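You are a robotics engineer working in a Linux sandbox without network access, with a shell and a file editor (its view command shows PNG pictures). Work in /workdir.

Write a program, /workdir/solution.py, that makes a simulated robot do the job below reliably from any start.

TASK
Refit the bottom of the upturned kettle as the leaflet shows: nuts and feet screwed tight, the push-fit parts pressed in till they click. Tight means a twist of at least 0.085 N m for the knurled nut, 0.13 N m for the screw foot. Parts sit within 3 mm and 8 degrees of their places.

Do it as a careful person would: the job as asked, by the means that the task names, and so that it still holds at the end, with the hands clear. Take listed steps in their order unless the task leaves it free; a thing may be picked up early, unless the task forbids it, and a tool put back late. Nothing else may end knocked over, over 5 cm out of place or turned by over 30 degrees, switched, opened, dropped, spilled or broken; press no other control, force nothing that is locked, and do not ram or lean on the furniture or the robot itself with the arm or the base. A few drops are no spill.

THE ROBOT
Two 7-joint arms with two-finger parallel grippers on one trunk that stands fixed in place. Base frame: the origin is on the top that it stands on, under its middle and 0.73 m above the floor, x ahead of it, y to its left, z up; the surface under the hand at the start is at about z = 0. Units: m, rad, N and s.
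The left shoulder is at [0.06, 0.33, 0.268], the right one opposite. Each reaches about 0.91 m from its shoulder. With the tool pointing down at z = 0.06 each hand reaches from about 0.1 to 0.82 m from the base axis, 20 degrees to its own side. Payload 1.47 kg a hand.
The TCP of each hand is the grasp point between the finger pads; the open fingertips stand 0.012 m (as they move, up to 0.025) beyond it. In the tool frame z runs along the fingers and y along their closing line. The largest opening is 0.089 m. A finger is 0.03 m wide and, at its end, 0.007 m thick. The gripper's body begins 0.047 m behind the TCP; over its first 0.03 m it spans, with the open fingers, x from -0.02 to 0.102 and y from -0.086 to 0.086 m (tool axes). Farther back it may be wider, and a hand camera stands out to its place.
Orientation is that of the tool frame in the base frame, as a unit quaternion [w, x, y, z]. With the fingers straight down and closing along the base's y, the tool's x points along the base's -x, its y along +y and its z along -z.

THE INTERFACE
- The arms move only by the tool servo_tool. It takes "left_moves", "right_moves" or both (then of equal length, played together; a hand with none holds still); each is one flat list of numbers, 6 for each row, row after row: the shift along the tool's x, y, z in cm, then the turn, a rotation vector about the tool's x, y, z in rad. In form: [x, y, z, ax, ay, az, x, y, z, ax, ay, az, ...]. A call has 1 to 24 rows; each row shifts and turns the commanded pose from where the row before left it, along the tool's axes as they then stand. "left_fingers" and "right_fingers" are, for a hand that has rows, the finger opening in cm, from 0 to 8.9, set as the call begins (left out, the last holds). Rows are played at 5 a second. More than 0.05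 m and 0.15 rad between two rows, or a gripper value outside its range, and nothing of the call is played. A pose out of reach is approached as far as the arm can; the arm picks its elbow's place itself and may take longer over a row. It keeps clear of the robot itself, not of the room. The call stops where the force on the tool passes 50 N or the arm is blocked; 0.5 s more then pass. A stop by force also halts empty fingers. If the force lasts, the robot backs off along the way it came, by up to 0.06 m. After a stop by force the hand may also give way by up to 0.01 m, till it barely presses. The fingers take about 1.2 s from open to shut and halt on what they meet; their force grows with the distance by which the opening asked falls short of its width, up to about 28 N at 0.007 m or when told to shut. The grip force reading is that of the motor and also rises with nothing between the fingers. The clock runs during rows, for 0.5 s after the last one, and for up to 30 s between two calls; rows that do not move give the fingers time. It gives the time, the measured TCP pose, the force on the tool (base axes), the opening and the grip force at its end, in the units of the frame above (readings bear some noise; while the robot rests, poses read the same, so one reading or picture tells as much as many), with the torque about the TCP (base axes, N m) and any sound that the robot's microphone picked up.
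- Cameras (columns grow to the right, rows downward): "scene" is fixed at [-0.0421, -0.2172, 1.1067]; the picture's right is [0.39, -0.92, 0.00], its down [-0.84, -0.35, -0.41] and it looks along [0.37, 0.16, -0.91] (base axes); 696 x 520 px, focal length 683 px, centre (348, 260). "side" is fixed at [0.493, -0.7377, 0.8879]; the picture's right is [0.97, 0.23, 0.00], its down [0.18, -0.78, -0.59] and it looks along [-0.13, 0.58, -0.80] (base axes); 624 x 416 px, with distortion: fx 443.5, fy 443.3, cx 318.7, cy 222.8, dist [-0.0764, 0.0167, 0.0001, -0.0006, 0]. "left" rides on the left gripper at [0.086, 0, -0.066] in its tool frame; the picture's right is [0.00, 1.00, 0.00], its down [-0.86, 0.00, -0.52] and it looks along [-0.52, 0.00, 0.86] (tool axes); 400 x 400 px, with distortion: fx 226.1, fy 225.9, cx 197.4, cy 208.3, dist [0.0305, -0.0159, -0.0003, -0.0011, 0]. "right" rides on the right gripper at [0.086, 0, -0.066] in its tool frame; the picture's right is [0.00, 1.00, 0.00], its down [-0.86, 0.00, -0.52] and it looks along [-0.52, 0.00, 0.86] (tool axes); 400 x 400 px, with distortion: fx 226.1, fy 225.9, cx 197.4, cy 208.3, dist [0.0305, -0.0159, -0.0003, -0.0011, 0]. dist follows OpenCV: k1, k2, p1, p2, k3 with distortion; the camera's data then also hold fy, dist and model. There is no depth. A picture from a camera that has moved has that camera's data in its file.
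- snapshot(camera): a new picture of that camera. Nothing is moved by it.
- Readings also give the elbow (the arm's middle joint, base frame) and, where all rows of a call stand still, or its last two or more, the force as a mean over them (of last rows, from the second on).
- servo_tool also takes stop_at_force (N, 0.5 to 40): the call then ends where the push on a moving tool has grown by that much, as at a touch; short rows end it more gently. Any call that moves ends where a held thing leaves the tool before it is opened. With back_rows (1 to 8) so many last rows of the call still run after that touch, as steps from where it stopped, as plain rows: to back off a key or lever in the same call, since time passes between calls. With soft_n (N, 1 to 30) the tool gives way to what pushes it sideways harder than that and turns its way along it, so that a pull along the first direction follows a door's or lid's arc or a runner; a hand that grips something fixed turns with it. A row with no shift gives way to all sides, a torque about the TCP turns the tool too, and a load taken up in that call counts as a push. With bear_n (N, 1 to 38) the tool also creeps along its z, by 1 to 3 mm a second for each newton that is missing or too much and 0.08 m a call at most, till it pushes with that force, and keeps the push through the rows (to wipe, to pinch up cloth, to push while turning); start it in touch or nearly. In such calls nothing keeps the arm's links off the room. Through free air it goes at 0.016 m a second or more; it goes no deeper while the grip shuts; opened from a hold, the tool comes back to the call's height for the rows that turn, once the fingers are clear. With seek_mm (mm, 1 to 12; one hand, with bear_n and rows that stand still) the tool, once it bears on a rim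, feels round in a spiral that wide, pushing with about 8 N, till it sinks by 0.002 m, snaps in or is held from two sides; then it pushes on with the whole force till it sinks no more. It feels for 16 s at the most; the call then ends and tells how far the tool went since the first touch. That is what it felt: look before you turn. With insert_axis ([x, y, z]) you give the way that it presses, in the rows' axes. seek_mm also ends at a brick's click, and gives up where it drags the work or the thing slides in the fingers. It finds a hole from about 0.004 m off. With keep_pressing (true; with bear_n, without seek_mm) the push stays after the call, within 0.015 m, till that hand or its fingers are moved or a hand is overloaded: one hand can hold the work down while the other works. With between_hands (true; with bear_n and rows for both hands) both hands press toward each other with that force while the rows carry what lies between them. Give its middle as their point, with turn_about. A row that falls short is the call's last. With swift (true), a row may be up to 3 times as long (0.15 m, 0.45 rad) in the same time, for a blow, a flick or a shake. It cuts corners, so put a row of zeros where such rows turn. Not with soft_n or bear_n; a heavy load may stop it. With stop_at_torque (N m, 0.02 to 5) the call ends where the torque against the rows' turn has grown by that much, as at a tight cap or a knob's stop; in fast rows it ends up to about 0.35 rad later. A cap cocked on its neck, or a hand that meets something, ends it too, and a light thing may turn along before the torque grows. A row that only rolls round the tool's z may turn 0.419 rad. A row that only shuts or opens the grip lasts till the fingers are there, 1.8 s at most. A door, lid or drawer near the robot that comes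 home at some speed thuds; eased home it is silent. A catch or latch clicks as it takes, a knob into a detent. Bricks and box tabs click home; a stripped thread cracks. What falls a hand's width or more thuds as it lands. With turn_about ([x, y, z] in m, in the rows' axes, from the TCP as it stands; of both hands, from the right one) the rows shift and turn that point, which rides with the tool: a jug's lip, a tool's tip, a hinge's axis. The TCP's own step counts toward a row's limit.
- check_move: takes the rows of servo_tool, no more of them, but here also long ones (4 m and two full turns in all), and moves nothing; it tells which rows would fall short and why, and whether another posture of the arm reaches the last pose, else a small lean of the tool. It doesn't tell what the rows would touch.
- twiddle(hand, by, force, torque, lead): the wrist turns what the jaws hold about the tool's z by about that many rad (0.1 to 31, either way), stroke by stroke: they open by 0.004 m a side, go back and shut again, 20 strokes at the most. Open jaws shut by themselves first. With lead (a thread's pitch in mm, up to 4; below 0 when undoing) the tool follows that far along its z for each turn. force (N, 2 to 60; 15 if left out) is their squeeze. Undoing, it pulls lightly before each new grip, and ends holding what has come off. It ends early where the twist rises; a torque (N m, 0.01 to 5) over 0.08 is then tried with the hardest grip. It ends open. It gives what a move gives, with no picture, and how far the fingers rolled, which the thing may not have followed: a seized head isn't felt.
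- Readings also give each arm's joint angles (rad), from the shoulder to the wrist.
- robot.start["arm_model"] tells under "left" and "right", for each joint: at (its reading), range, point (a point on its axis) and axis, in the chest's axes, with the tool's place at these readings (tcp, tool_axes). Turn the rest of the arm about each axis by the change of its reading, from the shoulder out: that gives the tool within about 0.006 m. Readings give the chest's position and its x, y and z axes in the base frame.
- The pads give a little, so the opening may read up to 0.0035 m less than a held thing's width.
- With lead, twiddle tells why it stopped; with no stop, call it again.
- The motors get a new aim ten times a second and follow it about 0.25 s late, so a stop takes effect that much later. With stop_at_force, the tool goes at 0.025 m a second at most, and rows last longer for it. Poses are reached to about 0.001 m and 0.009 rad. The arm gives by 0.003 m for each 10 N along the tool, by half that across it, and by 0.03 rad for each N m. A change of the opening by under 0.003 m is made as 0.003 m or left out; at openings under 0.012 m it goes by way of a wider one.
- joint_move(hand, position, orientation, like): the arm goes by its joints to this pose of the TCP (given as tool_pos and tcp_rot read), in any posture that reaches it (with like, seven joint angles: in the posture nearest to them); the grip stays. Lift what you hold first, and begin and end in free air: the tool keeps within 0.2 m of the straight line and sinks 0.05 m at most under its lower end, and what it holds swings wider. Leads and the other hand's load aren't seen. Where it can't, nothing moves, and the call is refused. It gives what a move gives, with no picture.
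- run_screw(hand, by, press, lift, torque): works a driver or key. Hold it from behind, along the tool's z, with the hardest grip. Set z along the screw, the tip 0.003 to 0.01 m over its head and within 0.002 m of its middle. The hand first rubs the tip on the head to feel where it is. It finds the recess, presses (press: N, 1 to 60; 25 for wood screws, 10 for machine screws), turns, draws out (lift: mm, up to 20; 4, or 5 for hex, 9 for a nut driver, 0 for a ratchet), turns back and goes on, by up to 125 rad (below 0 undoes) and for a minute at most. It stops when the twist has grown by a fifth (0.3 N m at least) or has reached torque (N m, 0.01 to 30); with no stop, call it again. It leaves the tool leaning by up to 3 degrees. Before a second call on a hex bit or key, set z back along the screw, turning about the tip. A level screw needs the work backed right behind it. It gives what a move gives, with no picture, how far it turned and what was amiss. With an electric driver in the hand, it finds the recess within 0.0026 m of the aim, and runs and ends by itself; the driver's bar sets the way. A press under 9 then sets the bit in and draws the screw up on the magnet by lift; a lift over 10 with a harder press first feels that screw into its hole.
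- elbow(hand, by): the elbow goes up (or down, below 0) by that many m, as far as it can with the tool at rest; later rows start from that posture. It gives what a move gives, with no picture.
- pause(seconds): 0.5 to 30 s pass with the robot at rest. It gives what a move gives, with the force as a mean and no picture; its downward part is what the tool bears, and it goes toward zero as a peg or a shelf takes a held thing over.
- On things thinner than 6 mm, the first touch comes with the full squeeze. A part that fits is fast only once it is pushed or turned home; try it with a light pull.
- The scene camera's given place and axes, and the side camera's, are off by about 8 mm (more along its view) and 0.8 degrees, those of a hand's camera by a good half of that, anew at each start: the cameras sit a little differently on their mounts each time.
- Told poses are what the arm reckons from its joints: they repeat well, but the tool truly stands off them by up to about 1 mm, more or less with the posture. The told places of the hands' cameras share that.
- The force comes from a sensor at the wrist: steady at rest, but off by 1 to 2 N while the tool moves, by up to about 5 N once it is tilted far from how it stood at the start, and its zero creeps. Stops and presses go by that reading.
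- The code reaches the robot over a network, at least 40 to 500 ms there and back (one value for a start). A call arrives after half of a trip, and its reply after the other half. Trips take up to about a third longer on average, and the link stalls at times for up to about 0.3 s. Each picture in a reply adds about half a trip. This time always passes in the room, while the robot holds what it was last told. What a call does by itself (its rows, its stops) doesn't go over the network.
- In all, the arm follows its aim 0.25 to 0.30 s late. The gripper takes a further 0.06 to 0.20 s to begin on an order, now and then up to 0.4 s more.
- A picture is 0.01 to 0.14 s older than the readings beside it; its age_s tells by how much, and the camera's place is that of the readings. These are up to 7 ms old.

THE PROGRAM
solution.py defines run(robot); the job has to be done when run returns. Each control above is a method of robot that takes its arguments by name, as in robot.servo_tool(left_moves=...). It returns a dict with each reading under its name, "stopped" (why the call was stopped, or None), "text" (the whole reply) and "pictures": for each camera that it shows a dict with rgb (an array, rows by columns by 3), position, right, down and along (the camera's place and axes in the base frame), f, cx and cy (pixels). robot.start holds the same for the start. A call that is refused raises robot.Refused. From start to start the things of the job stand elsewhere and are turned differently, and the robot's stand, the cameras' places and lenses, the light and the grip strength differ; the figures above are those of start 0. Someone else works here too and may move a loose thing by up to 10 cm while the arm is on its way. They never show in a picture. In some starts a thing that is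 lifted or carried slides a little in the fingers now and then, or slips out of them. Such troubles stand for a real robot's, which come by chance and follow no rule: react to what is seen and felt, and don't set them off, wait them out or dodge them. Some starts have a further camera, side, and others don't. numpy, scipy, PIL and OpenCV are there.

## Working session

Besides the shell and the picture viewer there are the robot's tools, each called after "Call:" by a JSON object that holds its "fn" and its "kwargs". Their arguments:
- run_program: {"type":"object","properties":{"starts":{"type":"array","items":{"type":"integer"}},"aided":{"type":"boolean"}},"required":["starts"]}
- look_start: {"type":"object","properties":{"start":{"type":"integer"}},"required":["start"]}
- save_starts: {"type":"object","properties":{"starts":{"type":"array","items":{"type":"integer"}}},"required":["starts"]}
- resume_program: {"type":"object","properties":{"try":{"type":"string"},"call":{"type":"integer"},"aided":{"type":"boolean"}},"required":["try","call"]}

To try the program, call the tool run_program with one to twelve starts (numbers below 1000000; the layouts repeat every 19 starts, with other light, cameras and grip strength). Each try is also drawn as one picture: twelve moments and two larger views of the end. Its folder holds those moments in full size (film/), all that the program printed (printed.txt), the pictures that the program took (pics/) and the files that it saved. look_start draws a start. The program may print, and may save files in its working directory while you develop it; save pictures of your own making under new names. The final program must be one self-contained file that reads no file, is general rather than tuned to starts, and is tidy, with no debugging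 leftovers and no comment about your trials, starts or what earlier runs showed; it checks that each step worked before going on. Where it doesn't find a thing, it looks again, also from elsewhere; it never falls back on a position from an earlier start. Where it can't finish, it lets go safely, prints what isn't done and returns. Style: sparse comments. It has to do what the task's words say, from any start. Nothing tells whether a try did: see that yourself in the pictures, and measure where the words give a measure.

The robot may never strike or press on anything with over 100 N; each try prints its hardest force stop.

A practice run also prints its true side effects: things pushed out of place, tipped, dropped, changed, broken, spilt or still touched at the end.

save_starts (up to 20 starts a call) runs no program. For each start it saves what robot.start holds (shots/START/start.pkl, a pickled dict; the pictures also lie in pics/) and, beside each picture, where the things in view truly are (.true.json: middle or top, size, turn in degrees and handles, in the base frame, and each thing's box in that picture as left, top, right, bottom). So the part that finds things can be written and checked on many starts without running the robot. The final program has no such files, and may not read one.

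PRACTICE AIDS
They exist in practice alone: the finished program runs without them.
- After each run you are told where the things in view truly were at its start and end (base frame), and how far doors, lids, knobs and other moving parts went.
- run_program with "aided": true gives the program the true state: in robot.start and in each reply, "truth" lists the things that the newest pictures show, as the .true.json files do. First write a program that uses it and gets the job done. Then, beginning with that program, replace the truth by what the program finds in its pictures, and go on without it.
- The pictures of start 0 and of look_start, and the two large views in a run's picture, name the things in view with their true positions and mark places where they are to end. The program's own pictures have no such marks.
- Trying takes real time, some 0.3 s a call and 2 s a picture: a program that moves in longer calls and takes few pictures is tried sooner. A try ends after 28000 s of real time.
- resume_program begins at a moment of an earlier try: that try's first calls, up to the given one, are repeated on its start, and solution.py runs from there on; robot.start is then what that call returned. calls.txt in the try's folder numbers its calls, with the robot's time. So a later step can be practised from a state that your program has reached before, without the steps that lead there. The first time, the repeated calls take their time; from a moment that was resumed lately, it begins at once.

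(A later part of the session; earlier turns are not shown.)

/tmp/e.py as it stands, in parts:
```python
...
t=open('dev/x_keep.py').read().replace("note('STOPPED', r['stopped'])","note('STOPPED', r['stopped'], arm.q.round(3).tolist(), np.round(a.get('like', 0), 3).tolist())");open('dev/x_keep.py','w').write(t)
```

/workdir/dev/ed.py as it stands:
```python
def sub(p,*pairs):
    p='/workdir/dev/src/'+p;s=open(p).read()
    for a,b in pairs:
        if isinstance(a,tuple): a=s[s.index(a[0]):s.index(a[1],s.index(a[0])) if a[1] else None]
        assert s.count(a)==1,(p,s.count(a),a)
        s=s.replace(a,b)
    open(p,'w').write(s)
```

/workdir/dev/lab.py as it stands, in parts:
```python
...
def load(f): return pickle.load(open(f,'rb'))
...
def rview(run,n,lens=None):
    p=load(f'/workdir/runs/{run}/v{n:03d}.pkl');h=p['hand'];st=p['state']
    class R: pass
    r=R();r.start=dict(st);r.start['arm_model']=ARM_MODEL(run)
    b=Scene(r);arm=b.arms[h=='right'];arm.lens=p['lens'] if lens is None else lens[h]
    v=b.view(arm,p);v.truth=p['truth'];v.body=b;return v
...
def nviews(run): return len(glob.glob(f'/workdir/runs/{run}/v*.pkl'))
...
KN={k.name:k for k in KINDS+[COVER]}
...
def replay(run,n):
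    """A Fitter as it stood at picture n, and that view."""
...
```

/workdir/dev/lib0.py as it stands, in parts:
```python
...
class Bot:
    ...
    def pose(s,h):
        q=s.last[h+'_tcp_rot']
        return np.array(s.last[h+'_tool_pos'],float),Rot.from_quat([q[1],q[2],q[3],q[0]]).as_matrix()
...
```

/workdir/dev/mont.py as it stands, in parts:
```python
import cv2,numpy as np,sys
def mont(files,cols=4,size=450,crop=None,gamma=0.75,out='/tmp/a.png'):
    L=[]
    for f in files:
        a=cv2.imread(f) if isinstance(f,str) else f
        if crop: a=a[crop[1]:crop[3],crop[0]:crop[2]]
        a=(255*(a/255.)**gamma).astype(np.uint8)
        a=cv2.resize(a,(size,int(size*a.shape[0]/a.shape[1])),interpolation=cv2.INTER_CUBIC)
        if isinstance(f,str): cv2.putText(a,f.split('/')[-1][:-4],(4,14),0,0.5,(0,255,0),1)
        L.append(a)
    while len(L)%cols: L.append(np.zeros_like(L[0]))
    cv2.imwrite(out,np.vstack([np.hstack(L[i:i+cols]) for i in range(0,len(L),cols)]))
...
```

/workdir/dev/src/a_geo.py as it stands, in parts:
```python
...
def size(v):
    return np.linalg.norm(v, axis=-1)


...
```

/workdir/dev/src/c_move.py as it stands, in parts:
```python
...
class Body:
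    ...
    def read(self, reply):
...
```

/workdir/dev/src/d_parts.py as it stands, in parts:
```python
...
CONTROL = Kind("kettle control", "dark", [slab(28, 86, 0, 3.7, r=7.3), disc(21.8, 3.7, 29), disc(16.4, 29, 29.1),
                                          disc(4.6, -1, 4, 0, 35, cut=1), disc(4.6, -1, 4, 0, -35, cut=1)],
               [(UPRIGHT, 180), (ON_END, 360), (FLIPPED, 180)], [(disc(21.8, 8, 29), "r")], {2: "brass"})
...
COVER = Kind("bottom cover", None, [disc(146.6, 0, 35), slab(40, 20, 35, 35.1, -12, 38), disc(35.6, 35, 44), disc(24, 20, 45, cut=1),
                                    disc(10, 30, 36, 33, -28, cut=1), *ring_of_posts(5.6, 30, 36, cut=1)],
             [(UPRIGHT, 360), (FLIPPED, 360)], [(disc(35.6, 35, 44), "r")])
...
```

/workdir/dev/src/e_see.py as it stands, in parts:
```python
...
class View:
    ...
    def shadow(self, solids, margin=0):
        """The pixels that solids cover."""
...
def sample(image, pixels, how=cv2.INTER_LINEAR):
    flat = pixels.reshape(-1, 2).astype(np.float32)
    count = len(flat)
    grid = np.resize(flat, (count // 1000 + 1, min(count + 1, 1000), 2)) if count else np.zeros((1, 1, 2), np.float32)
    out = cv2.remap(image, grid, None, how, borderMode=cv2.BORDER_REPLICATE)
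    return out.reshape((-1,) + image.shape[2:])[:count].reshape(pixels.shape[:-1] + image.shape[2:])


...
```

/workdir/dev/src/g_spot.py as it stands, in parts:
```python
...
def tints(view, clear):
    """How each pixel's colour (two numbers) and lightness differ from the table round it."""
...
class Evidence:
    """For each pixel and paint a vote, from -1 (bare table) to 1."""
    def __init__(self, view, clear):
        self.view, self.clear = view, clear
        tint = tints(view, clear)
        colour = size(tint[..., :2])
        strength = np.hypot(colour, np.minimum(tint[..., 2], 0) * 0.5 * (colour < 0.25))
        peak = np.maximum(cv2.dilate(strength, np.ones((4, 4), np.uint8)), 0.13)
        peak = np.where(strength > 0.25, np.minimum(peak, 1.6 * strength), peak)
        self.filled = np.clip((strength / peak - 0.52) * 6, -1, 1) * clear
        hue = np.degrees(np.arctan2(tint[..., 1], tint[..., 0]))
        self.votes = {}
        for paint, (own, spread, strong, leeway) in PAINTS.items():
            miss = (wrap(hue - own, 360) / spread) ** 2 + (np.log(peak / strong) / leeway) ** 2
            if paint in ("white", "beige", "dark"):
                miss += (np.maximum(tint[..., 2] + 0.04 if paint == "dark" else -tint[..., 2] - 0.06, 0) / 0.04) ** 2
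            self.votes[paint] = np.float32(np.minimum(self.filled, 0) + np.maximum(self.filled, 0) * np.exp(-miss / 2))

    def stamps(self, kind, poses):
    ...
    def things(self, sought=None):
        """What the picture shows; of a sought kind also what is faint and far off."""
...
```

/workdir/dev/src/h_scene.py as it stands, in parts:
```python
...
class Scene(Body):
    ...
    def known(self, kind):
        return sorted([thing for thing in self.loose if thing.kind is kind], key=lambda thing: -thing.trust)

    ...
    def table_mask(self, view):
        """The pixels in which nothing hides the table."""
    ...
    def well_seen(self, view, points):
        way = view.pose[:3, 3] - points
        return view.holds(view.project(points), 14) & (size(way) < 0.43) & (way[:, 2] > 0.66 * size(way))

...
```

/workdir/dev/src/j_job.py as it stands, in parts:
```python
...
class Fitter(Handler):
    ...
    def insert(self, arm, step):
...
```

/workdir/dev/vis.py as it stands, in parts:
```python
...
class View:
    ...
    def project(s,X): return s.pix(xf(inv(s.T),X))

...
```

```bash
cd /workdir && cat dev/src/b_arm.py | sed -n 60,123p; sed -n 1,110p dev/src/c_move.py
```

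```text
                               for link, x, y, z, _ in LINKS])
        self.radii = LINKS[:, 4] * MM
        self.lens = np.eye(4)
        self.load = np.zeros((0, 4))
        self.q = self.pose = self.opening = self.force = self.torque = self.parking = self.held = None

    def hold(self, thing):
        """Notes what is between the fingers, with its pose in the tool's frame."""
        self.held, rims = thing, [np.zeros((0, 3))]
        for prism in thing.kind.body[thing.kind.body[:, 7] == 0] if thing else []:
            rim = outline(prism, 0.02)[0][::1 if prism[2] > 0.02 else 3]
            rims += [carry(thing.pose, np.c_[rim, np.full(len(rim), z)]) for z in prism[5:7]]
        self.load = np.insert(np.vstack(rims), 3, 3 * MM, axis=1)

    def chain(self, Q):
        angle = (Q - self.zero)[..., None, None]
        steps = np.tile(np.eye(4), (len(Q), 7, 1, 1))
        R = np.eye(3) + np.sin(angle) * self.skews + (1 - np.cos(angle)) * (self.skews @ self.skews)
        steps[..., :3, :3] = R
        steps[..., :3, 3] = self.pivots - (R @ self.pivots[..., None])[..., 0]
        out = np.tile(np.eye(4), (len(Q), 8, 1, 1))
        for i in range(7):
            out[:, i + 1] = out[:, i] @ steps[:, i]
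        return out

    def tool(self, Q):
        return self.chain(Q)[:, 7] @ self.rest

    def link_centres(self, chain):
        T = chain[:, LINKS[:, 0]]
        return (T[..., :3, :3] @ self.balls[..., None])[..., 0] + T[..., :3, 3]

    def solve(self, goals, seeds, rounds=14):
        """Joint angles for tool poses, keeping each seed's upper-arm twist; also which of them are good."""
        Q = np.array(seeds, float)
        free = [0, 1, 3, 4, 5]
        for _ in range(rounds):
            chain = self.chain(Q)
            T = chain[:, 7] @ self.rest
            z = T[:, :3, 2]
            error = np.c_[goals[:, :3, 3] - T[:, :3, 3], 0.3 * (goals[:, :3, 2] - z)]
            joints = chain[:, free]
            axes = (joints[..., :3, :3] @ self.axes[free, :, None])[..., 0]
            pivots = (joints[..., :3, :3] @ self.pivots[free, :, None])[..., 0] + joints[..., :3, 3]
            J = np.concatenate([np.cross(axes, T[:, None, :3, 3] - pivots), 0.3 * np.cross(axes, z[:, None])], -1)
            step = np.linalg.solve(J @ J.transpose(0, 2, 1) + 2e-5 * np.eye(5), J @ error[..., None])[..., 0]
            Q[:, free] += step * np.minimum(1, 0.6 / (np.abs(step).max(1, keepdims=True) + 1e-9))
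            Q[:, [0, 4]] = wrap(Q[:, [0, 4]])
            Q[:, :6] = np.clip(Q[:, :6], self.low[:6], self.high[:6])
        T = self.tool(Q)
        roll = np.arctan2((goals[:, :3, 0] * T[:, :3, 1]).sum(1), (goals[:, :3, 0] * T[:, :3, 0]).sum(1))
        Q[:, 6] = wrap(Q[:, 6] - self.side * roll)
        exact = (size(goals[:, :3, 3] - T[:, :3, 3]) < 0.5 * MM) & (size(goals[:, :3, 2] - T[:, :3, 2]) < 0.003)
        return Q, exact & (self.slack(Q) > 0.04)

    def slack(self, Q):
        return np.minimum(Q - self.low, self.high - Q).min(-1)

    def seeds(self, goal):
        reach = goal[:3, 3] - 0.2 * goal[:3, 2] - self.base
        bearing = -self.side * np.arctan2(reach[1], reach[0])
        wrists = [(0, 1.0)] if goal[2, 2] < -0.95 else [(0, 1.0), (0, -0.7), (1.3, 0.9), (-1.3, 0.9)]
        return [(bearing - twist, -0.2, twist, 2.2, roll, bend, 0)
                for twist in (0, 0.35, 0.7, 1.1, -0.4, -0.9) for roll, bend in wrists]


# ---------------------------------------------------------------- moving

TABLE = (at(), shape(slab(4000, 4000, -100, 0)))
CAMERA_STAND = [
    (at(), shape(disc(104, 0, 48), disc(70, 0, 80), slab(170, 60, 72, 108, x=-2))),
    (frame((-0.005, 0, 0.09), (0, -17 * DEG, 0)), shape(slab(60, 50, 0, 900)))]
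TRAVEL_GAP = 14 * MM


class Body:
    """The two arms, and what they have to keep clear of."""

    def __init__(self, robot):
        self.robot = robot
        self.arms = [Arm(name, robot.start) for name in ("left", "right")]
        self.room = list(CAMERA_STAND)
        self.random = np.random.default_rng(1)
        self.clicks = self.knocks = 0
        self.read(robot.start)

    def read(self, reply):
        self.reply = reply
        self.clicks += "snap" in str(reply.get("heard"))
        for arm in self.arms:
            w, x, y, z = reply[arm.name + "_tcp_rot"]
            arm.pose = at(*reply[arm.name + "_tool_pos"])
            arm.pose[:3, :3] = Rotation.from_quat([x, y, z, w]).as_matrix()
            arm.q = np.array(reply[arm.name + "_joint angles"])
            arm.opening = float(np.clip(reply[arm.name + "_gripper_width"], 0, 0.0889))
            arm.force = np.array(reply[arm.name + "_ft_force"])
            arm.torque = np.array(reply[arm.name + "_torque"])

    def call(self, control, **arguments):
        self.read(getattr(self.robot, control)(**arguments))
        called(self, control, arguments)  # DEV
        return self.reply

    def other(self, arm):
        return self.arms[arm is self.arms[0]]

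    def solids(self):
        return [TABLE]

    def hand_gap(self, arm, poses, opening):
        balls = np.vstack([finger_balls(opening, fine=False), palm_balls(opening), arm.load])
        return clearance(self.room + self.solids(), carry(poses, balls[:, :3]), balls[:, 3])

    def gaps(self, arm, Q, opening=None, now=False):
        """Clearance of the links and of the hand with its load; the other arm is as now, or parked."""
        opening = arm.opening if opening is None else opening
        chain = arm.chain(Q)
        links = arm.link_centres(chain)
        balls = np.vstack([finger_balls(opening, fine=False), palm_balls(opening), arm.load[::4]])
        tools = chain[:, 7] @ arm.rest
        hand = carry(tools, balls[:, :3])
        wary = arm.radii + (0.012 + 0.008 * self.knocks) * np.isin(LINKS[:, 0], (3, 4, 5))
        link_gap = np.minimum(clearance(self.room, links[:, 5:], wary[5:]), clearance(self.solids(), links[:, 5:], arm.radii[5:]))

        other = self.other(arm)
        chain = other.chain(np.array([other.q if now or other.parking is None else other.parking]))
        theirs = np.vstack([other.link_centres(chain)[0], carry(chain[0, 7] @ other.rest, [(0, 0, -0.09), (0, 0, -0.03), *other.load[:, :3]])])
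        their_radii = np.r_[other.radii, 0.115, 0.09, other.load[:, 3] + 0.01]
        mine = np.concatenate([links, hand], 1)
        radii = np.r_[arm.radii, balls[:, 3]]
        across = size(mine[:, 5:, None] - theirs) - radii[5:, None] - their_radii
        own = size(mine[:, 18:, None] - mine[:, None, :8]) - radii[18:, None] - radii[:8]
        wrist = size(hand[:, :, None] - links[:, None, 14:20]) - balls[:, 3, None] - arm.radii[14:20]
        link_gap = np.minimum(link_gap, np.minimum(across.min((1, 2)) - 0.005, own.min((1, 2)) + 0.005))
        return np.minimum(link_gap, wrist.min((1, 2)) + 0.02), self.hand_gap(arm, tools, opening)

    def postures(self, arm, goals, opening=None, follow=None):
        """For each tool pose the best posture and its cost; follow holds poses to go on to from there."""
        seeds = [arm.seeds(T) for T in goals]
        owner = np.repeat(np.arange(len(goals)), [len(s) for s in seeds])
        Q, good = arm.solve(np.array(goals)[owner], np.vstack(seeds))
        Q, owner = Q[good], owner[good]
        best, costs = np.zeros((len(goals), 7)), np.full(len(goals), np.inf)
        if not len(Q):
            return best, costs
        cost = self.strain(arm, Q, opening)
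        for poses in follow or []:
            onward, good = arm.solve(np.array(poses)[owner], Q, 5)
            good &= np.abs(onward - Q).max(1) < 0.7
            cost = np.where(good, np.maximum(cost, self.strain(arm, onward, opening)), np.inf)
        cost = cost + 0.12 * size((Q - arm.q) * (1, 1, 1, 1, 1, 1, 0.5))
        for i in np.argsort(-cost):
            best[owner[i]], costs[owner[i]] = Q[i], cost[i]
        return best, costs

    def strain(self, arm, Q, opening):
        gap = self.gaps(arm, Q, opening)[0]
        cost = (0.15 * Q[:, 2] ** 2 + 0.12 * Q[:, 4] ** 2 + 3 * np.maximum(np.abs(Q[:, 4]) - 2, 0) + 60 * np.maximum(0.05 - gap, 0)
                + 8 * np.maximum(0.35 - arm.slack(Q), 0) + 3 * np.maximum(0.8 - Q[:, 3], 0)
                + 4 * np.maximum(0.35 - np.abs(Q[:, 5]), 0) + 2.5 * np.maximum(np.abs(Q[:, 0] + Q[:, 2] - 0.25) - 1, 0))
        return np.where(gap > 0.016, cost, np.inf)

    def route(self, arm, goal, wide=0):
        """Postures to pass on the way to a goal posture: the shortest way through a small road map."""
        ends = np.array([arm.q, goal])
        poses, seeds = [], []
        for q, T in zip(ends, arm.tool(ends)):
            aside = self.random.normal(0, 0.02, (4, 3))
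            for step in [UP * rise for rise in (0.04, 0.1, 0.18, 0.27)] + [*(aside + UP * 0.06), -0.04 * T[:3, 2], -0.1 * T[:3, 2]]:
                poses.append(moved(T, step))
                seeds.append(q)
        for share in np.linspace(0, 1, 36):
            q = arm.q + (goal - arm.q) * share + self.random.normal(0, 0.25, 7)
            inward = self.random.uniform(-0.2, 1.3) if self.random.random() < 0.5 else q[0] + q[2]
```

```bash
cd /workdir && grep -n "STEP kettle control" runs/055_start123/log.txt | head; awk '/STEP kettle control/{c++} c>=1' runs/055_start123/log.txt | cut -c1-220 | head -90
```

```text
232:  647.8  436 STEP kettle control
251:  677.7  457 STEP kettle control
363:  946.6  626 STEP kettle control
392: 1018.8  666 STEP kettle control
435: 1135.8  731 STEP kettle control
589: 1517.5  927 STEP kettle control
  647.8  436 STEP kettle control
  647.8  436 plan kettle control left cost 0.91 0.42 lean 0 final [594.7   2.4  14.6] [0. 0. 1.]
  653.9  441 [v068 left real 911 cpu 108]
  653.9  441 scan [('kettle control', [604.0, -6.0, 15.0], 0.29), ('screw foot', [548.0, -73.0, 7.0], 0.63)]
  653.9  441 decide 1 False [(0.94, 'kettle control', [0.0, 0.0, -1.0])]
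  653.9  441 plan kettle control left cost 2.23 0.76 lean 0 [ 0.  0. -1.] [599.6  -4.6  14.6] [ 0.  0. -1.]
  659.0  444 [v069 left real 918 cpu 111]
  659.0  444 scan [('screw foot', [547.0, -72.0, 7.0], 0.54)]
  659.0  444 SURVEY left 170 left 1740 65
  664.0  447 [v070 left real 925 cpu 112]
  664.0  447 scan [('kettle control', [594.0, 3.0, 15.0], 0.49), ('screw foot', [549.0, -73.0, 7.0], 0.54)]
  664.0  447 plan kettle control left cost 0.9 0.44 lean 0 final [593.9   2.6  14.6] [0. 0. 1.]
  668.5  450 [v071 left real 929 cpu 114]
  668.5  450 scan [('kettle control', [600.0, 0.0, 15.0], 0.28), ('screw foot', [547.0, -73.0, 7.0], 0.56)]
  668.5  450 decide 2 False [(1.1, 'kettle control', [0.0, 0.0, 1.0]), (1.04, 'kettle control', [0.0, 0.0, 1.0])]
  668.5  450 plan kettle control left cost 0.84 0.43 lean 0 final [593.4   2.1  14.6] [0. 0. 1.]
  675.1  454 pick width 21.9 of 21.8 off [0.11 0.43 0.03]
  676.2  456 [v072 left real 939 cpu 115]
  677.7  457 TROUBLE the kettle control slipped out
  677.7  457 STEP kettle control
  677.7  457 SURVEY left 168 left 1740 73
  682.1  460 [v073 left real 947 cpu 116]
  682.1  460 scan [('vent cap', [597.0, -37.0, 7.0], 0.27), ('ceramic spacer', [585.0, -23.0, 6.0], 0.25)]
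  682.1  460 SURVEY left 33 left 1587 72
  687.6  463 [v074 left real 954 cpu 117]
  687.6  463 scan [('screw foot', [548.0, -74.0, 7.0], 0.63)]
  687.6  463 SURVEY left 36 left 1563 71
  695.0  467 [v075 left real 964 cpu 118]
  695.0  467 scan []
  695.0  467 SURVEY left 19 left 1530 70
  695.0  467 SURVEY left 428 left 1740 112
  704.1  471 [v076 left real 978 cpu 120]
  704.1  471 scan [('bottom cover', [490.0, -343.0, 22.0], 0.72), ('kettle control', [486.0, -248.0, 15.0], 0.1), ('screw foot', [364.0, -276.0, 7.0], 0.51), ('kettle control', [470.0, -255.0, 14.0], 0.11)]
  706.9  472 HEARD thud
  709.5  475 [v077 left real 984 cpu 121]
  709.5  475 scan [('bottom cover', [489.0, -343.0, 22.0], 0.39), ('screw foot', [365.0, -275.0, 7.0], 0.77), ('coupler seal', [365.0, -193.0, 5.0], 0.27)]
  709.5  475 SURVEY left 245 left 1740 132
  714.2  478 [v078 left real 990 cpu 123]
  714.2  478 scan [('bottom cover', [488.0, -343.0, 22.0], 0.59), ('kettle control', [398.0, -178.0, 14.0], 0.2), ('coupler seal', [364.0, -194.0, 5.0], 0.2)]
  720.2  483 [v079 left real 997 cpu 124]
  720.2  483 scan [('screw foot', [366.0, -276.0, 7.0], 0.71), ('coupler seal', [365.0, -194.0, 5.0], 0.43), ('vent cap', [396.0, -171.0, 8.0], 0.26)]
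  725.5  487 [v080 left real 1002 cpu 126]
  725.5  487 scan [('screw foot', [363.0, -275.0, 7.0], 0.67)]
  732.1  491 [v081 left real 1008 cpu 127]
  732.1  491 scan [('kettle control', [396.0, -179.0, 14.0], 0.37), ('screw foot', [364.0, -276.0, 7.0], 0.7), ('coupler seal', [364.0, -195.0, 5.0], 0.39)]
  732.1  491 decide 1 True [(1.12, 'kettle control', [-1.0, 0.0, 0.0])]
  740.1  496 [v082 left real 1014 cpu 128]
  740.1  496 scan [('screw foot', [362.0, -277.0, 7.0], 0.57)]
  740.1  496 SURVEY left 189 left 1740 115
  747.8  500 [v083 left real 1020 cpu 129]
  747.8  500 scan [('kettle control', [395.0, -181.0, 14.0], 0.36), ('coupler seal', [366.0, -196.0, 5.0], 0.69), ('screw foot', [364.0, -278.0, 7.0], 0.7)]
  747.8  500 plan kettle control left cost 4.5 1.85 lean 20 [-1.  0.  0.] [ 395.2 -180.8   14. ] [-1.  0.  0.]
  756.3  505 [v084 left real 1027 cpu 130]
  756.3  505 scan [('screw foot', [363.0, -276.0, 7.0], 0.57)]
  760.4  509 [v085 left real 1031 cpu 131]
  760.4  509 scan [('screw foot', [363.0, -275.0, 7.0], 0.67)]
  760.4  509 SURVEY left 188 left 1740 111
  766.0  512 [v086 left real 1038 cpu 133]
  766.0  512 scan [('bottom cover', [489.0, -343.0, 22.0], 0.47), ('screw foot', [365.0, -276.0, 7.0], 0.91)]
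  766.0  512 SURVEY left 111 left 1610 110
  773.8  516 [v087 left real 1045 cpu 134]
  773.8  516 scan [('bottom cover', [489.0, -343.0, 22.0], 0.52), ('kettle control', [396.0, -180.0, 14.0], 0.36)]
  778.1  520 [v088 left real 1050 cpu 135]
  778.1  520 scan [('kettle control', [396.0, -179.0, 14.0], 0.3), ('coupler seal', [364.0, -196.0, 5.0], 0.38)]
  778.1  520 decide 1 True [(1.1, 'kettle control', [-1.0, 0.0, 0.0])]
  785.2  525 [v089 left real 1056 cpu 136]
  785.2  525 scan [('screw foot', [362.0, -277.0, 7.0], 0.58)]
  785.2  525 SURVEY left 196 left 1740 109
  790.7  528 [v090 left real 1062 cpu 138]
  790.7  528 scan [('screw foot', [364.0, -276.0, 7.0], 0.86), ('coupler seal', [365.0, -194.0, 5.0], 0.37), ('vent cap', [392.0, -174.0, 7.0], 0.35)]
  790.7  528 SURVEY left 82 left 1584 108
  797.8  532 [v091 left real 1069 cpu 139]
  797.8  532 scan [('bottom cover', [489.0, -344.0, 22.0], 0.37), ('kettle control', [395.0, -180.0, 14.0], 0.42), ('coupler seal', [365.0, -196.0, 5.0], 0.66)]
  802.4  536 [v092 left real 1074 cpu 140]
  802.4  536 scan [('kettle control', [397.0, -179.0, 14.0], 0.41), ('coupler seal', [365.0, -195.0, 5.0], 0.71)]
  802.4  536 decide 1 True [(1.11, 'kettle control', [-1.0, 0.0, 0.0])]
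  809.4  541 [v093 left real 1080 cpu 141]
  809.4  541 scan [('screw foot', [362.0, -276.0, 7.0], 0.58)]
  809.4  541 SURVEY left 182 left 1740 101
  817.1  545 [v094 left real 1088 cpu 143]
  817.1  545 scan [('kettle control', [395.0, -181.0, 14.0], 0.29), ('coupler seal', [365.0, -196.0, 5.0], 0.74)]
  817.1  545 plan kettle control left cost 4.48 1.85 lean 20 [-1.  0.  0.] [ 394.9 -180.6   14. ] [-1.  0.  0.]
  825.4  550 [v095 left real 1095 cpu 144]
  825.4  550 scan [('screw foot', [363.0, -276.0, 7.0], 0.61)]
  829.5  554 [v096 left real 1100 cpu 145]
  829.5  554 scan [('screw foot', [363.0, -276.0, 7.0], 0.68)]
  829.5  554 SURVEY left 214 left 1740 114
  836.2  557 [v097 left real 1107 cpu 147]
  836.2  557 scan [('kettle control', [396.0, -180.0, 14.0], 0.41)]
  840.4  561 [v098 left real 1113 cpu 148]
```

```bash
cd /workdir && cat dev/mont.py; cat > /tmp/k1.py <<'EOF'
exec(open('/workdir/dev/lab.py').read())
run=sys.argv[1];ns=eval(sys.argv[2]);paint=sys.argv[3] if len(sys.argv)>3 else 'dark'
ims=[]
for n in ns:
    b,v=replay(run,n)
    clear=b.table_mask(v);clear&=~v.shadow([t.solid for t in b.known(COVER)],4)
    e=Evidence(v,clear)
    a=np.uint8(v.rgb[:,:,::-1]).copy();cv2.putText(a,str(n),(5,20),0,.7,(0,255,0),2)
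    w=np.uint8((e.votes[paint]+1)*127);w=np.dstack([w,w,w]);w[~clear]=(90,40,40)
    ims+= [a,w]
rows=[np.hstack(ims[i:i+4]+[np.zeros_like(ims[0])]*(4-len(ims[i:i+4]))) for i in range(0,len(ims),4)]
cv2.imwrite('/tmp/a.png',np.vstack(rows))
EOF
python3 /tmp/k1.py 055_start123 "[68,69,79,80,82,84]"
```

```text
import cv2,numpy as np,sys
def mont(files,cols=4,size=450,crop=None,gamma=0.75,out='/tmp/a.png'):
    L=[]
    for f in files:
        a=cv2.imread(f) if isinstance(f,str) else f
        if crop: a=a[crop[1]:crop[3],crop[0]:crop[2]]
        a=(255*(a/255.)**gamma).astype(np.uint8)
        a=cv2.resize(a,(size,int(size*a.shape[0]/a.shape[1])),interpolation=cv2.INTER_CUBIC)
        if isinstance(f,str): cv2.putText(a,f.split('/')[-1][:-4],(4,14),0,0.5,(0,255,0),1)
        L.append(a)
    while len(L)%cols: L.append(np.zeros_like(L[0]))
    cv2.imwrite(out,np.vstack([np.hstack(L[i:i+cols]) for i in range(0,len(L),cols)]))
if __name__=='__main__':
    import argparse
    p=argparse.ArgumentParser();p.add_argument('f',nargs='+');p.add_argument('-c',type=int,default=4);p.add_argument('-s',type=int,default=450);p.add_argument('-k',type=str);p.add_argument('-g',type=float,default=0.75);p.add_argument('-o',default='/tmp/a.png')
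    a=p.parse_args();mont(a.f,a.c,a.s,eval(a.k) if a.k else None,a.g,a.o)
```

View /tmp/a.png

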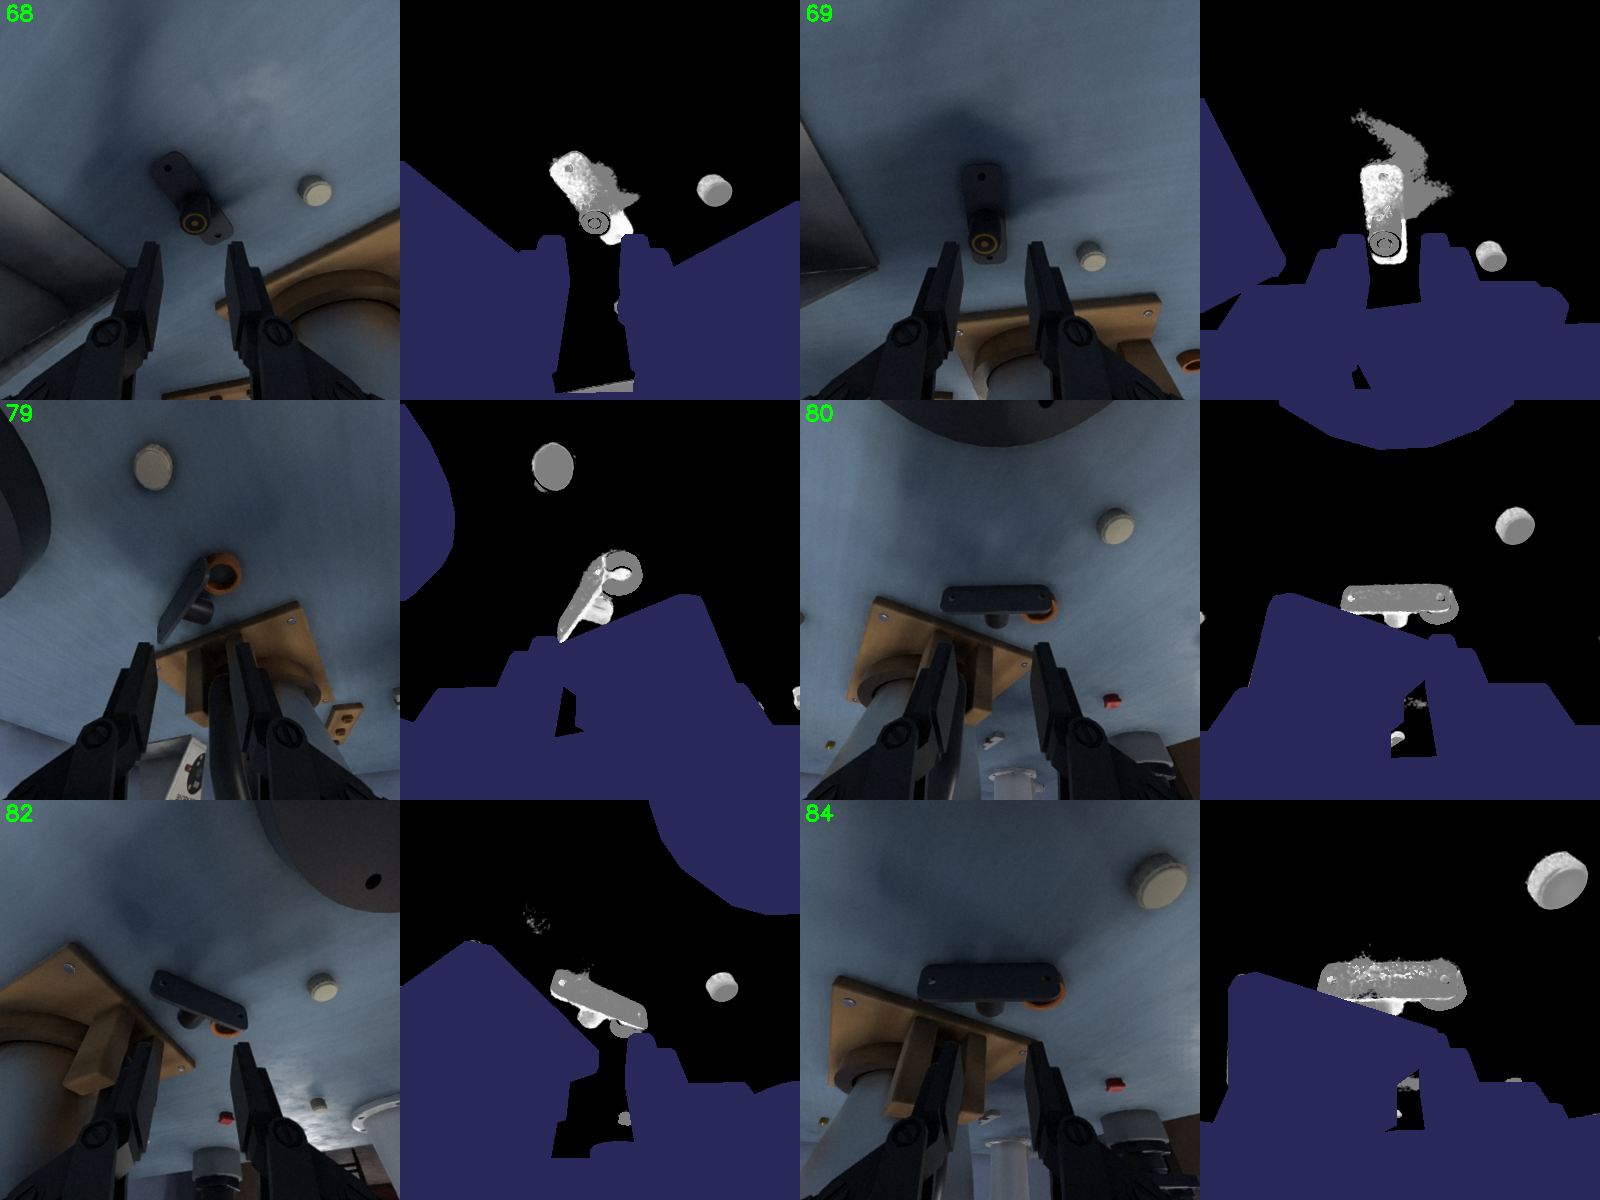

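```bash
cd /workdir && cat > /tmp/k2.py <<'EOF'
exec(open('/workdir/dev/lab.py').read())
run='055_start123'
ims=[]
for n,pts in (68,[(170,185),(195,195),(225,195),(215,232)]),(69,[(185,190),(185,215),(225,190),(200,140)]),(80,[(190,200),(230,200),(196,222),(200,150)]),(84,[(200,180),(170,185),(190,207),(200,150)]),(82,[(200,198),(190,218),(160,140)]),(79,[(180,195),(200,210)]):
    b,v=replay(run,n)
    clear=b.table_mask(v);clear&=~v.shadow([t.solid for t in b.known(COVER)],4)
    t=tints(v,clear)
    print(n,[(p,t[p[1]-2:p[1]+3,p[0]-2:p[0]+3].mean((0,1)).round(2).tolist()) for p in pts])
    ims.append(np.uint8(np.clip(-t[...,2]*1000,0,255))*clear)
cv2.imwrite('/tmp/a.png',np.vstack([np.hstack(ims[:3]),np.hstack(ims[3:])]))
EOF
python3 /tmp/k2.py | sed 's/\([0-9]\.[0-9][0-9]\)[0-9]*/\1/g'; ls /tmp/d1.py dev/tools; cat /tmp/d1.py
```

```text
68 [((170, 185), [0.09, 0.00, -0.11]), ((195, 195), [0.02, 0.0, -0.37]), ((225, 195), [-0.05, -0.05, -0.09]), ((215, 232), [0.10, 0.05, -0.12])]
69 [((185, 190), [0.07, -0.0, -0.12]), ((185, 215), [0.03, -0.00, -0.36]), ((225, 190), [-0.03, -0.05, -0.07]), ((200, 140), [-0.07, -0.07, -0.07])]
80 [((190, 200), [-0.00, -0.05, -0.20]), ((230, 200), [-0.0, -0.07, -0.23]), ((196, 222), [0.15, 0.03, -0.23]), ((200, 150), [0.0, -0.0, 0.0])]
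84 [((200, 180), [0.0, -0.03, -0.18]), ((170, 185), [-0.00, -0.02, -0.15]), ((190, 207), [0.15, 0.10, -0.15]), ((200, 150), [-0.00, -0.01, -0.01])]
82 [((200, 198), [-0.01, -0.07, -0.21]), ((190, 218), [0.15, 0.05, -0.31]), ((160, 140), [-0.0, 0.0, -0.0])]
79 [((180, 195), [-0.00, -0.02, -0.18]), ((200, 210), [0.14, 0.10, -0.07])]
/tmp/d1.py

dev/tools:
b1.py
c1.py
c2.py
c3.py
cl.sh
d.py
d1.py
d2.py
d3.py
dc.py
dd.py
e.py
h1.py
h2.py
h3.py
ins.sh
lg.sh
m1.py
p1.py
p2.py
p3.py
q1.py
r1.py
r2.py
r3.py
r4.py
s1.py
s2.py
s3.py
seeks.py
sl.py
slips.py
t.py
t2.py
tt.py
z1.py
z2.py
z3.py
z4.py
import sys;sys.path.insert(0,'/workdir/dev')
from lab import *
import collections
def covmask(v,sc):
    t=[t for t in v.truth if t['name']=='bottom cover'] or [t for t in sc['things'] if t['name']=='bottom cover'][:1]
    return v.shadow([(at(*t[0]['centre'][:2]),COVER.body)],3)
rows=collections.defaultdict(list);bad=[];miss=[];tt=[]
for run in RUNS[int(sys.argv[1])::int(sys.argv[2])]:
    sc=scene_of(run)
    for n in range(3,nviews(run)+1):
        v=sv(run,n,sc);clear=v.body.table_mask(v)&~covmask(v,sc)
        if clear.mean()<.05: continue
        t0=time.time();ev=Evidence(v,clear);F=ev.things();tt.append(time.time()-t0)
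        T=v.truth+sc['things']
        for f in F:
            if f.kind is HOLDER: rows['holder'].append((f.trust,0));continue
            d,t=min(((size(f.middle[:2]-t['centre'][:2]),t) for t in T),key=lambda a:a[0]+.01*(a[1]['name']!=f.kind.name))
            good=v.body.well_seen(v,f.middle[None])[0]
            if d<.008 and t['name']==f.kind.name and abs(np.degrees(np.arccos(f.pose[2,2].clip(-1,1)))-t['tilt'])<45: rows[f.kind.name].append((f.trust,d))
            elif d>.02 and f.kind in(VENT,FOOT) and f.trust>.5 and f.pose[2,2]>.9: rows['x '+f.kind.name].append((f.trust,0))
            elif good: bad.append((run,n,f,t['name'],d,v))
        for t in v.truth:
            c=np.array(t['centre']);u=v.project(c)
            if t['name'] in[k.name for k in KINDS] and v.body.well_seen(v,c[None])[0] and sample(cv2.erode(np.float32(clear),np.ones((25,25))),u[None])[0]>.5 and not any(size(f.middle-c)<.012 for f in F): miss.append((run,n,t,v))
print('time',np.mean(tt),np.max(tt))
for k,L in rows.items():
    L=np.array(L);print(f'{k:16s}',len(L),np.percentile(L[:,0],[3,25,50,90]).round(2),(np.percentile(L[:,1],[50,90,99])*1000).round(1))
print(collections.Counter((b[2].kind.name,round(b[2].pose[2,2]),b[3] if b[4]<.02 else None) for b in bad));print(collections.Counter(m[2]['name'] for m in miss))
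ims=[]
def crop(v,u,txt,items=()):
    im=draw(v,items,zoom=3,crop=60,centre=u).copy()
    for k,t in enumerate(txt): cv2.putText(im,t,(2,12+13*k),0,.42,(0,255,0),1)
    return im
bad.sort(key=lambda b:-b[2].trust)
for run,n,f,name,d,v in bad[:40]: ims.append(crop(v,v.project(f.middle),[f'{run[9:]}/{n} {f.trust:.2f} z{f.pose[2,2]:.0f}',f.kind.name]))
for run,n,t,v in miss[:30]: ims.append(crop(v,v.project(np.array(t['centre'])),[f'{run[9:]}/{n} MISS',t['name']]))
mont(ims,10,180,gamma=.8)
```

View /tmp/a.png

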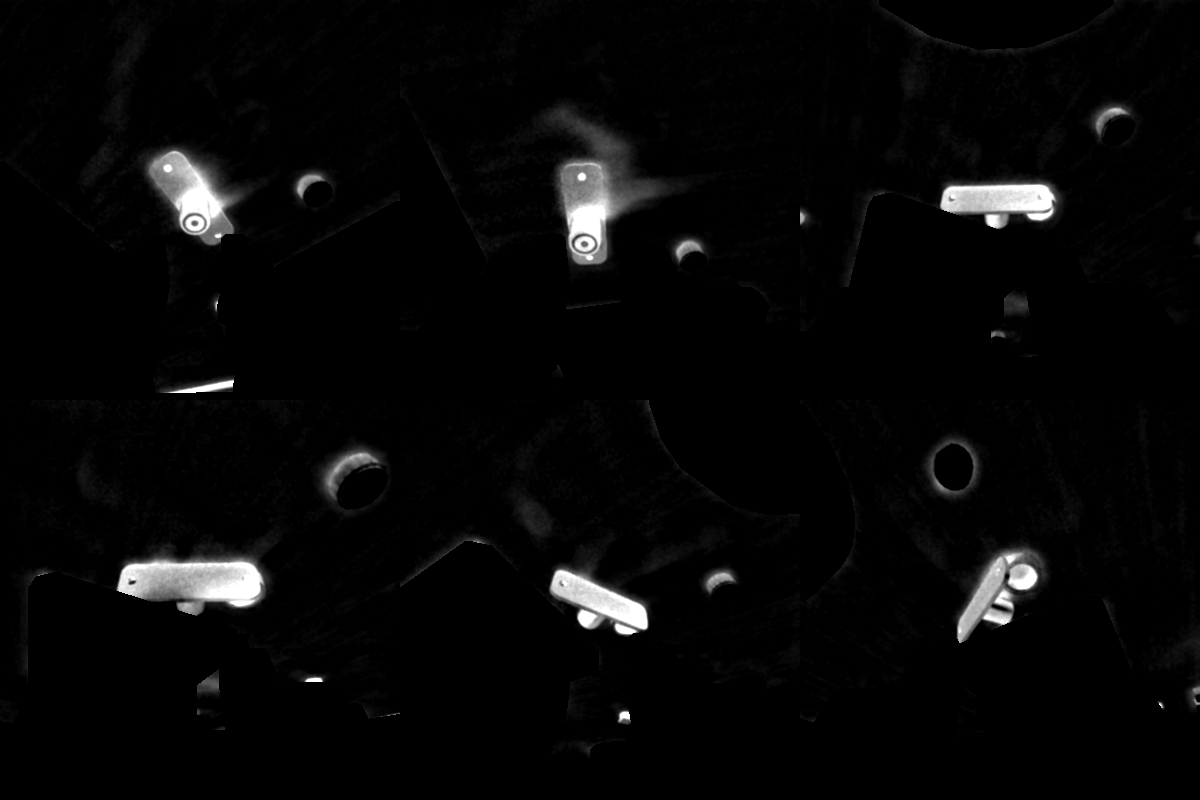

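```bash
cd /workdir && cat > /tmp/k3.py <<'EOF'
exec(open('/workdir/dev/lab.py').read())
out={}
runs=sorted(os.path.basename(r) for r in glob.glob('/workdir/runs/055_*')+glob.glob('/workdir/runs/041_*'))
for run in runs[int(sys.argv[2])::2]:
    k=0
    for n in range(14,min(nviews(run),125)):
        p=load(f'/workdir/runs/{run}/v{n:03d}.pkl')
        if 'scene' not in p or p['scene']['kettle'] is None or p['scene']['fitted']>7 or (p['scene']['held'] and p['scene']['held'][0]=='kettle control'): continue
        t=[t for t in p['truth'] if t['name']=='kettle control']
        if not t or t[0]['centre'][2]>.03: continue
        b,v=replay(run,n);c=np.array(t[0]['centre'])
        if not b.well_seen(v,c[None])[0]: continue
        clear=b.table_mask(v);clear&=~v.shadow([t.solid for t in b.known(COVER)],4)
        if sample(np.float32(clear),v.project(c[None]))[0]<.5: continue
        F=[f for f in Evidence(v,clear).things() if f.kind is CONTROL]
        out[run,n]=(t[0]['tilt'],size(c-v.pose[:3,3]),[(round(float(f.trust),2),round(size((f.middle-c)[:2])*1000),round(np.degrees(np.arccos(f.pose[2,2].clip(-1,1))))) for f in F])
pickle.dump(out,open(f'/tmp/k3_{sys.argv[1]}_{sys.argv[2]}.pkl','wb'))
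EOF
(python3 /tmp/k3.py old 0 & python3 /tmp/k3.py old 1; wait) 2>&1 | tail -3
python3 - <<'EOF'
import sys;sys.path.insert(0,'dev')
from ed import sub
sub('g_spot.py',('''            self.votes[paint] = np.float32(np.minimum(self.filled, 0) + np.maximum(self.filled, 0) * np.exp(-miss / 2))
''','''            match = np.exp(-miss / 2)
            if paint == "dark":
                match = np.maximum(match, np.interp(tint[..., 2], (-0.15, -0.1), (1, 0)) * (colour < 0.2))
            self.votes[paint] = np.float32(np.minimum(self.filled, 0) + np.maximum(self.filled, 0) * match)
'''))
EOF
(python3 /tmp/k3.py new 0 & python3 /tmp/k3.py new 1; wait) 2>&1 | tail -3
cat > /tmp/k4.py <<'EOF'
import pickle,numpy as np,sys
for tag in sys.argv[1:]:
    o={**pickle.load(open(f'/tmp/k3_{tag}_0.pkl','rb')),**pickle.load(open(f'/tmp/k3_{tag}_1.pkl','rb'))}
    for nm,sel in ('up',lambda t:t<30),('side',lambda t:30<=t<130),('flip',lambda t:t>=130):
        L={k:v for k,v in o.items() if sel(v[0])}
        ok=[f[0] for v in L.values() for f in v[2] if f[1]<12 and abs(f[2]-v[0])<30]
        wrong=[(k[0][9:],k[1],f) for k,v in L.items() for f in v[2] if not(f[1]<12 and abs(f[2]-v[0])<30)]
        miss=[(k[0][9:],k[1],round(v[1],2)) for k,v in L.items() if not v[2]]
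        print(tag,nm,len(L),'ok',len(ok),np.percentile(ok,[10,50,90]).round(2) if ok else '','wrong',wrong[:12],'miss',len(miss),[(a,b) for a,b,c in miss if c<.25][:25])
EOF
python3 /tmp/k4.py old new
```

```text
old up 182 ok 161 [0.32 0.55 0.66] wrong [('123', 68, (0.29, 13, 180))] miss 20 [('100', 35), ('100', 44), ('100', 72), ('107', 102), ('107', 104), ('116', 43), ('120', 49), ('124', 16), ('105', 17), ('105', 21), ('96', 23), ('117', 29), ('117', 45), ('119', 21), ('123', 69), ('125', 48)]
old side 48 ok 22 [0.28 0.36 0.41] wrong [] miss 26 [('123', 77), ('123', 79), ('123', 80), ('123', 82), ('123', 84), ('123', 85), ('123', 86), ('123', 89), ('123', 90), ('123', 93), ('123', 95), ('123', 96), ('123', 99), ('123', 100), ('123', 103), ('123', 105), ('123', 106), ('123', 108), ('123', 111), ('123', 113), ('123', 115), ('123', 117), ('123', 118), ('123', 121), ('123', 122)]
old flip 10 ok 9 [0.58 0.79 0.84] wrong [('105', 32, (0.27, 33, 90)), ('105', 32, (0.34, 493, 0))] miss 0 []
new up 182 ok 167 [0.45 0.63 0.72] wrong [('96', 111, (0.26, 402, 180))] miss 15 [('100', 72), ('107', 102), ('107', 104), ('116', 43), ('120', 49), ('124', 16), ('105', 21), ('96', 23), ('117', 29), ('117', 45), ('117', 61), ('119', 21), ('125', 48)]
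new side 48 ok 45 [0.44 0.65 0.76] wrong [('123', 90, (0.26, 9, 0)), ('123', 95, (0.36, 2, 0)), ('123', 100, (0.37, 20, 180))] miss 0 []
new flip 10 ok 9 [0.48 0.76 0.81] wrong [('105', 32, (0.27, 33, 90))] miss 0 []
```

```bash
cd /workdir && cat > /tmp/k5.py <<'EOF'
exec(open('/workdir/dev/lab.py').read())
L=eval(sys.argv[1]);name=sys.argv[2];paint=KN[name].paint
ims=[]
for s,n in L:
    run=[os.path.basename(r) for r in sorted(glob.glob(f'/workdir/runs/055_start{s}')+glob.glob(f'/workdir/runs/041_start{s}'))][0]
    b,v=replay(run,n)
    clear=b.table_mask(v);clear&=~v.shadow([t.solid for t in b.known(COVER)],4)
    e=Evidence(v,clear)
    c=np.array([t for t in v.truth if t['name']==name][0]['centre']);u=np.clip(v.project(c).astype(int)-90,0,220)
    a=np.uint8(255*(v.rgb[:,:,::-1]/255)**.7).copy()
    w=np.uint8((e.votes[paint]+1)*127);w=np.dstack([w,w,w]);w[~clear]=(90,40,40)
    a,w=[x[u[1]:u[1]+180,u[0]:u[0]+180].copy() for x in (a,w)];cv2.putText(a,f'{s}/{n}',(5,14),0,.5,(0,255,0),1)
    ims+= [a,w]
mont(ims,8,180,gamma=1)
EOF
python3 /tmp/k5.py "[('100', 72), ('107', 102), ('107', 104), ('116', 43), ('120', 49), ('124', 16), ('105', 21), ('96', 23), ('117', 29), ('117', 45), ('117', 61), ('119', 21), ('125', 48),('123',90),('123',95),('123',100)]" "kettle control"
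```

```text
(no output)
```

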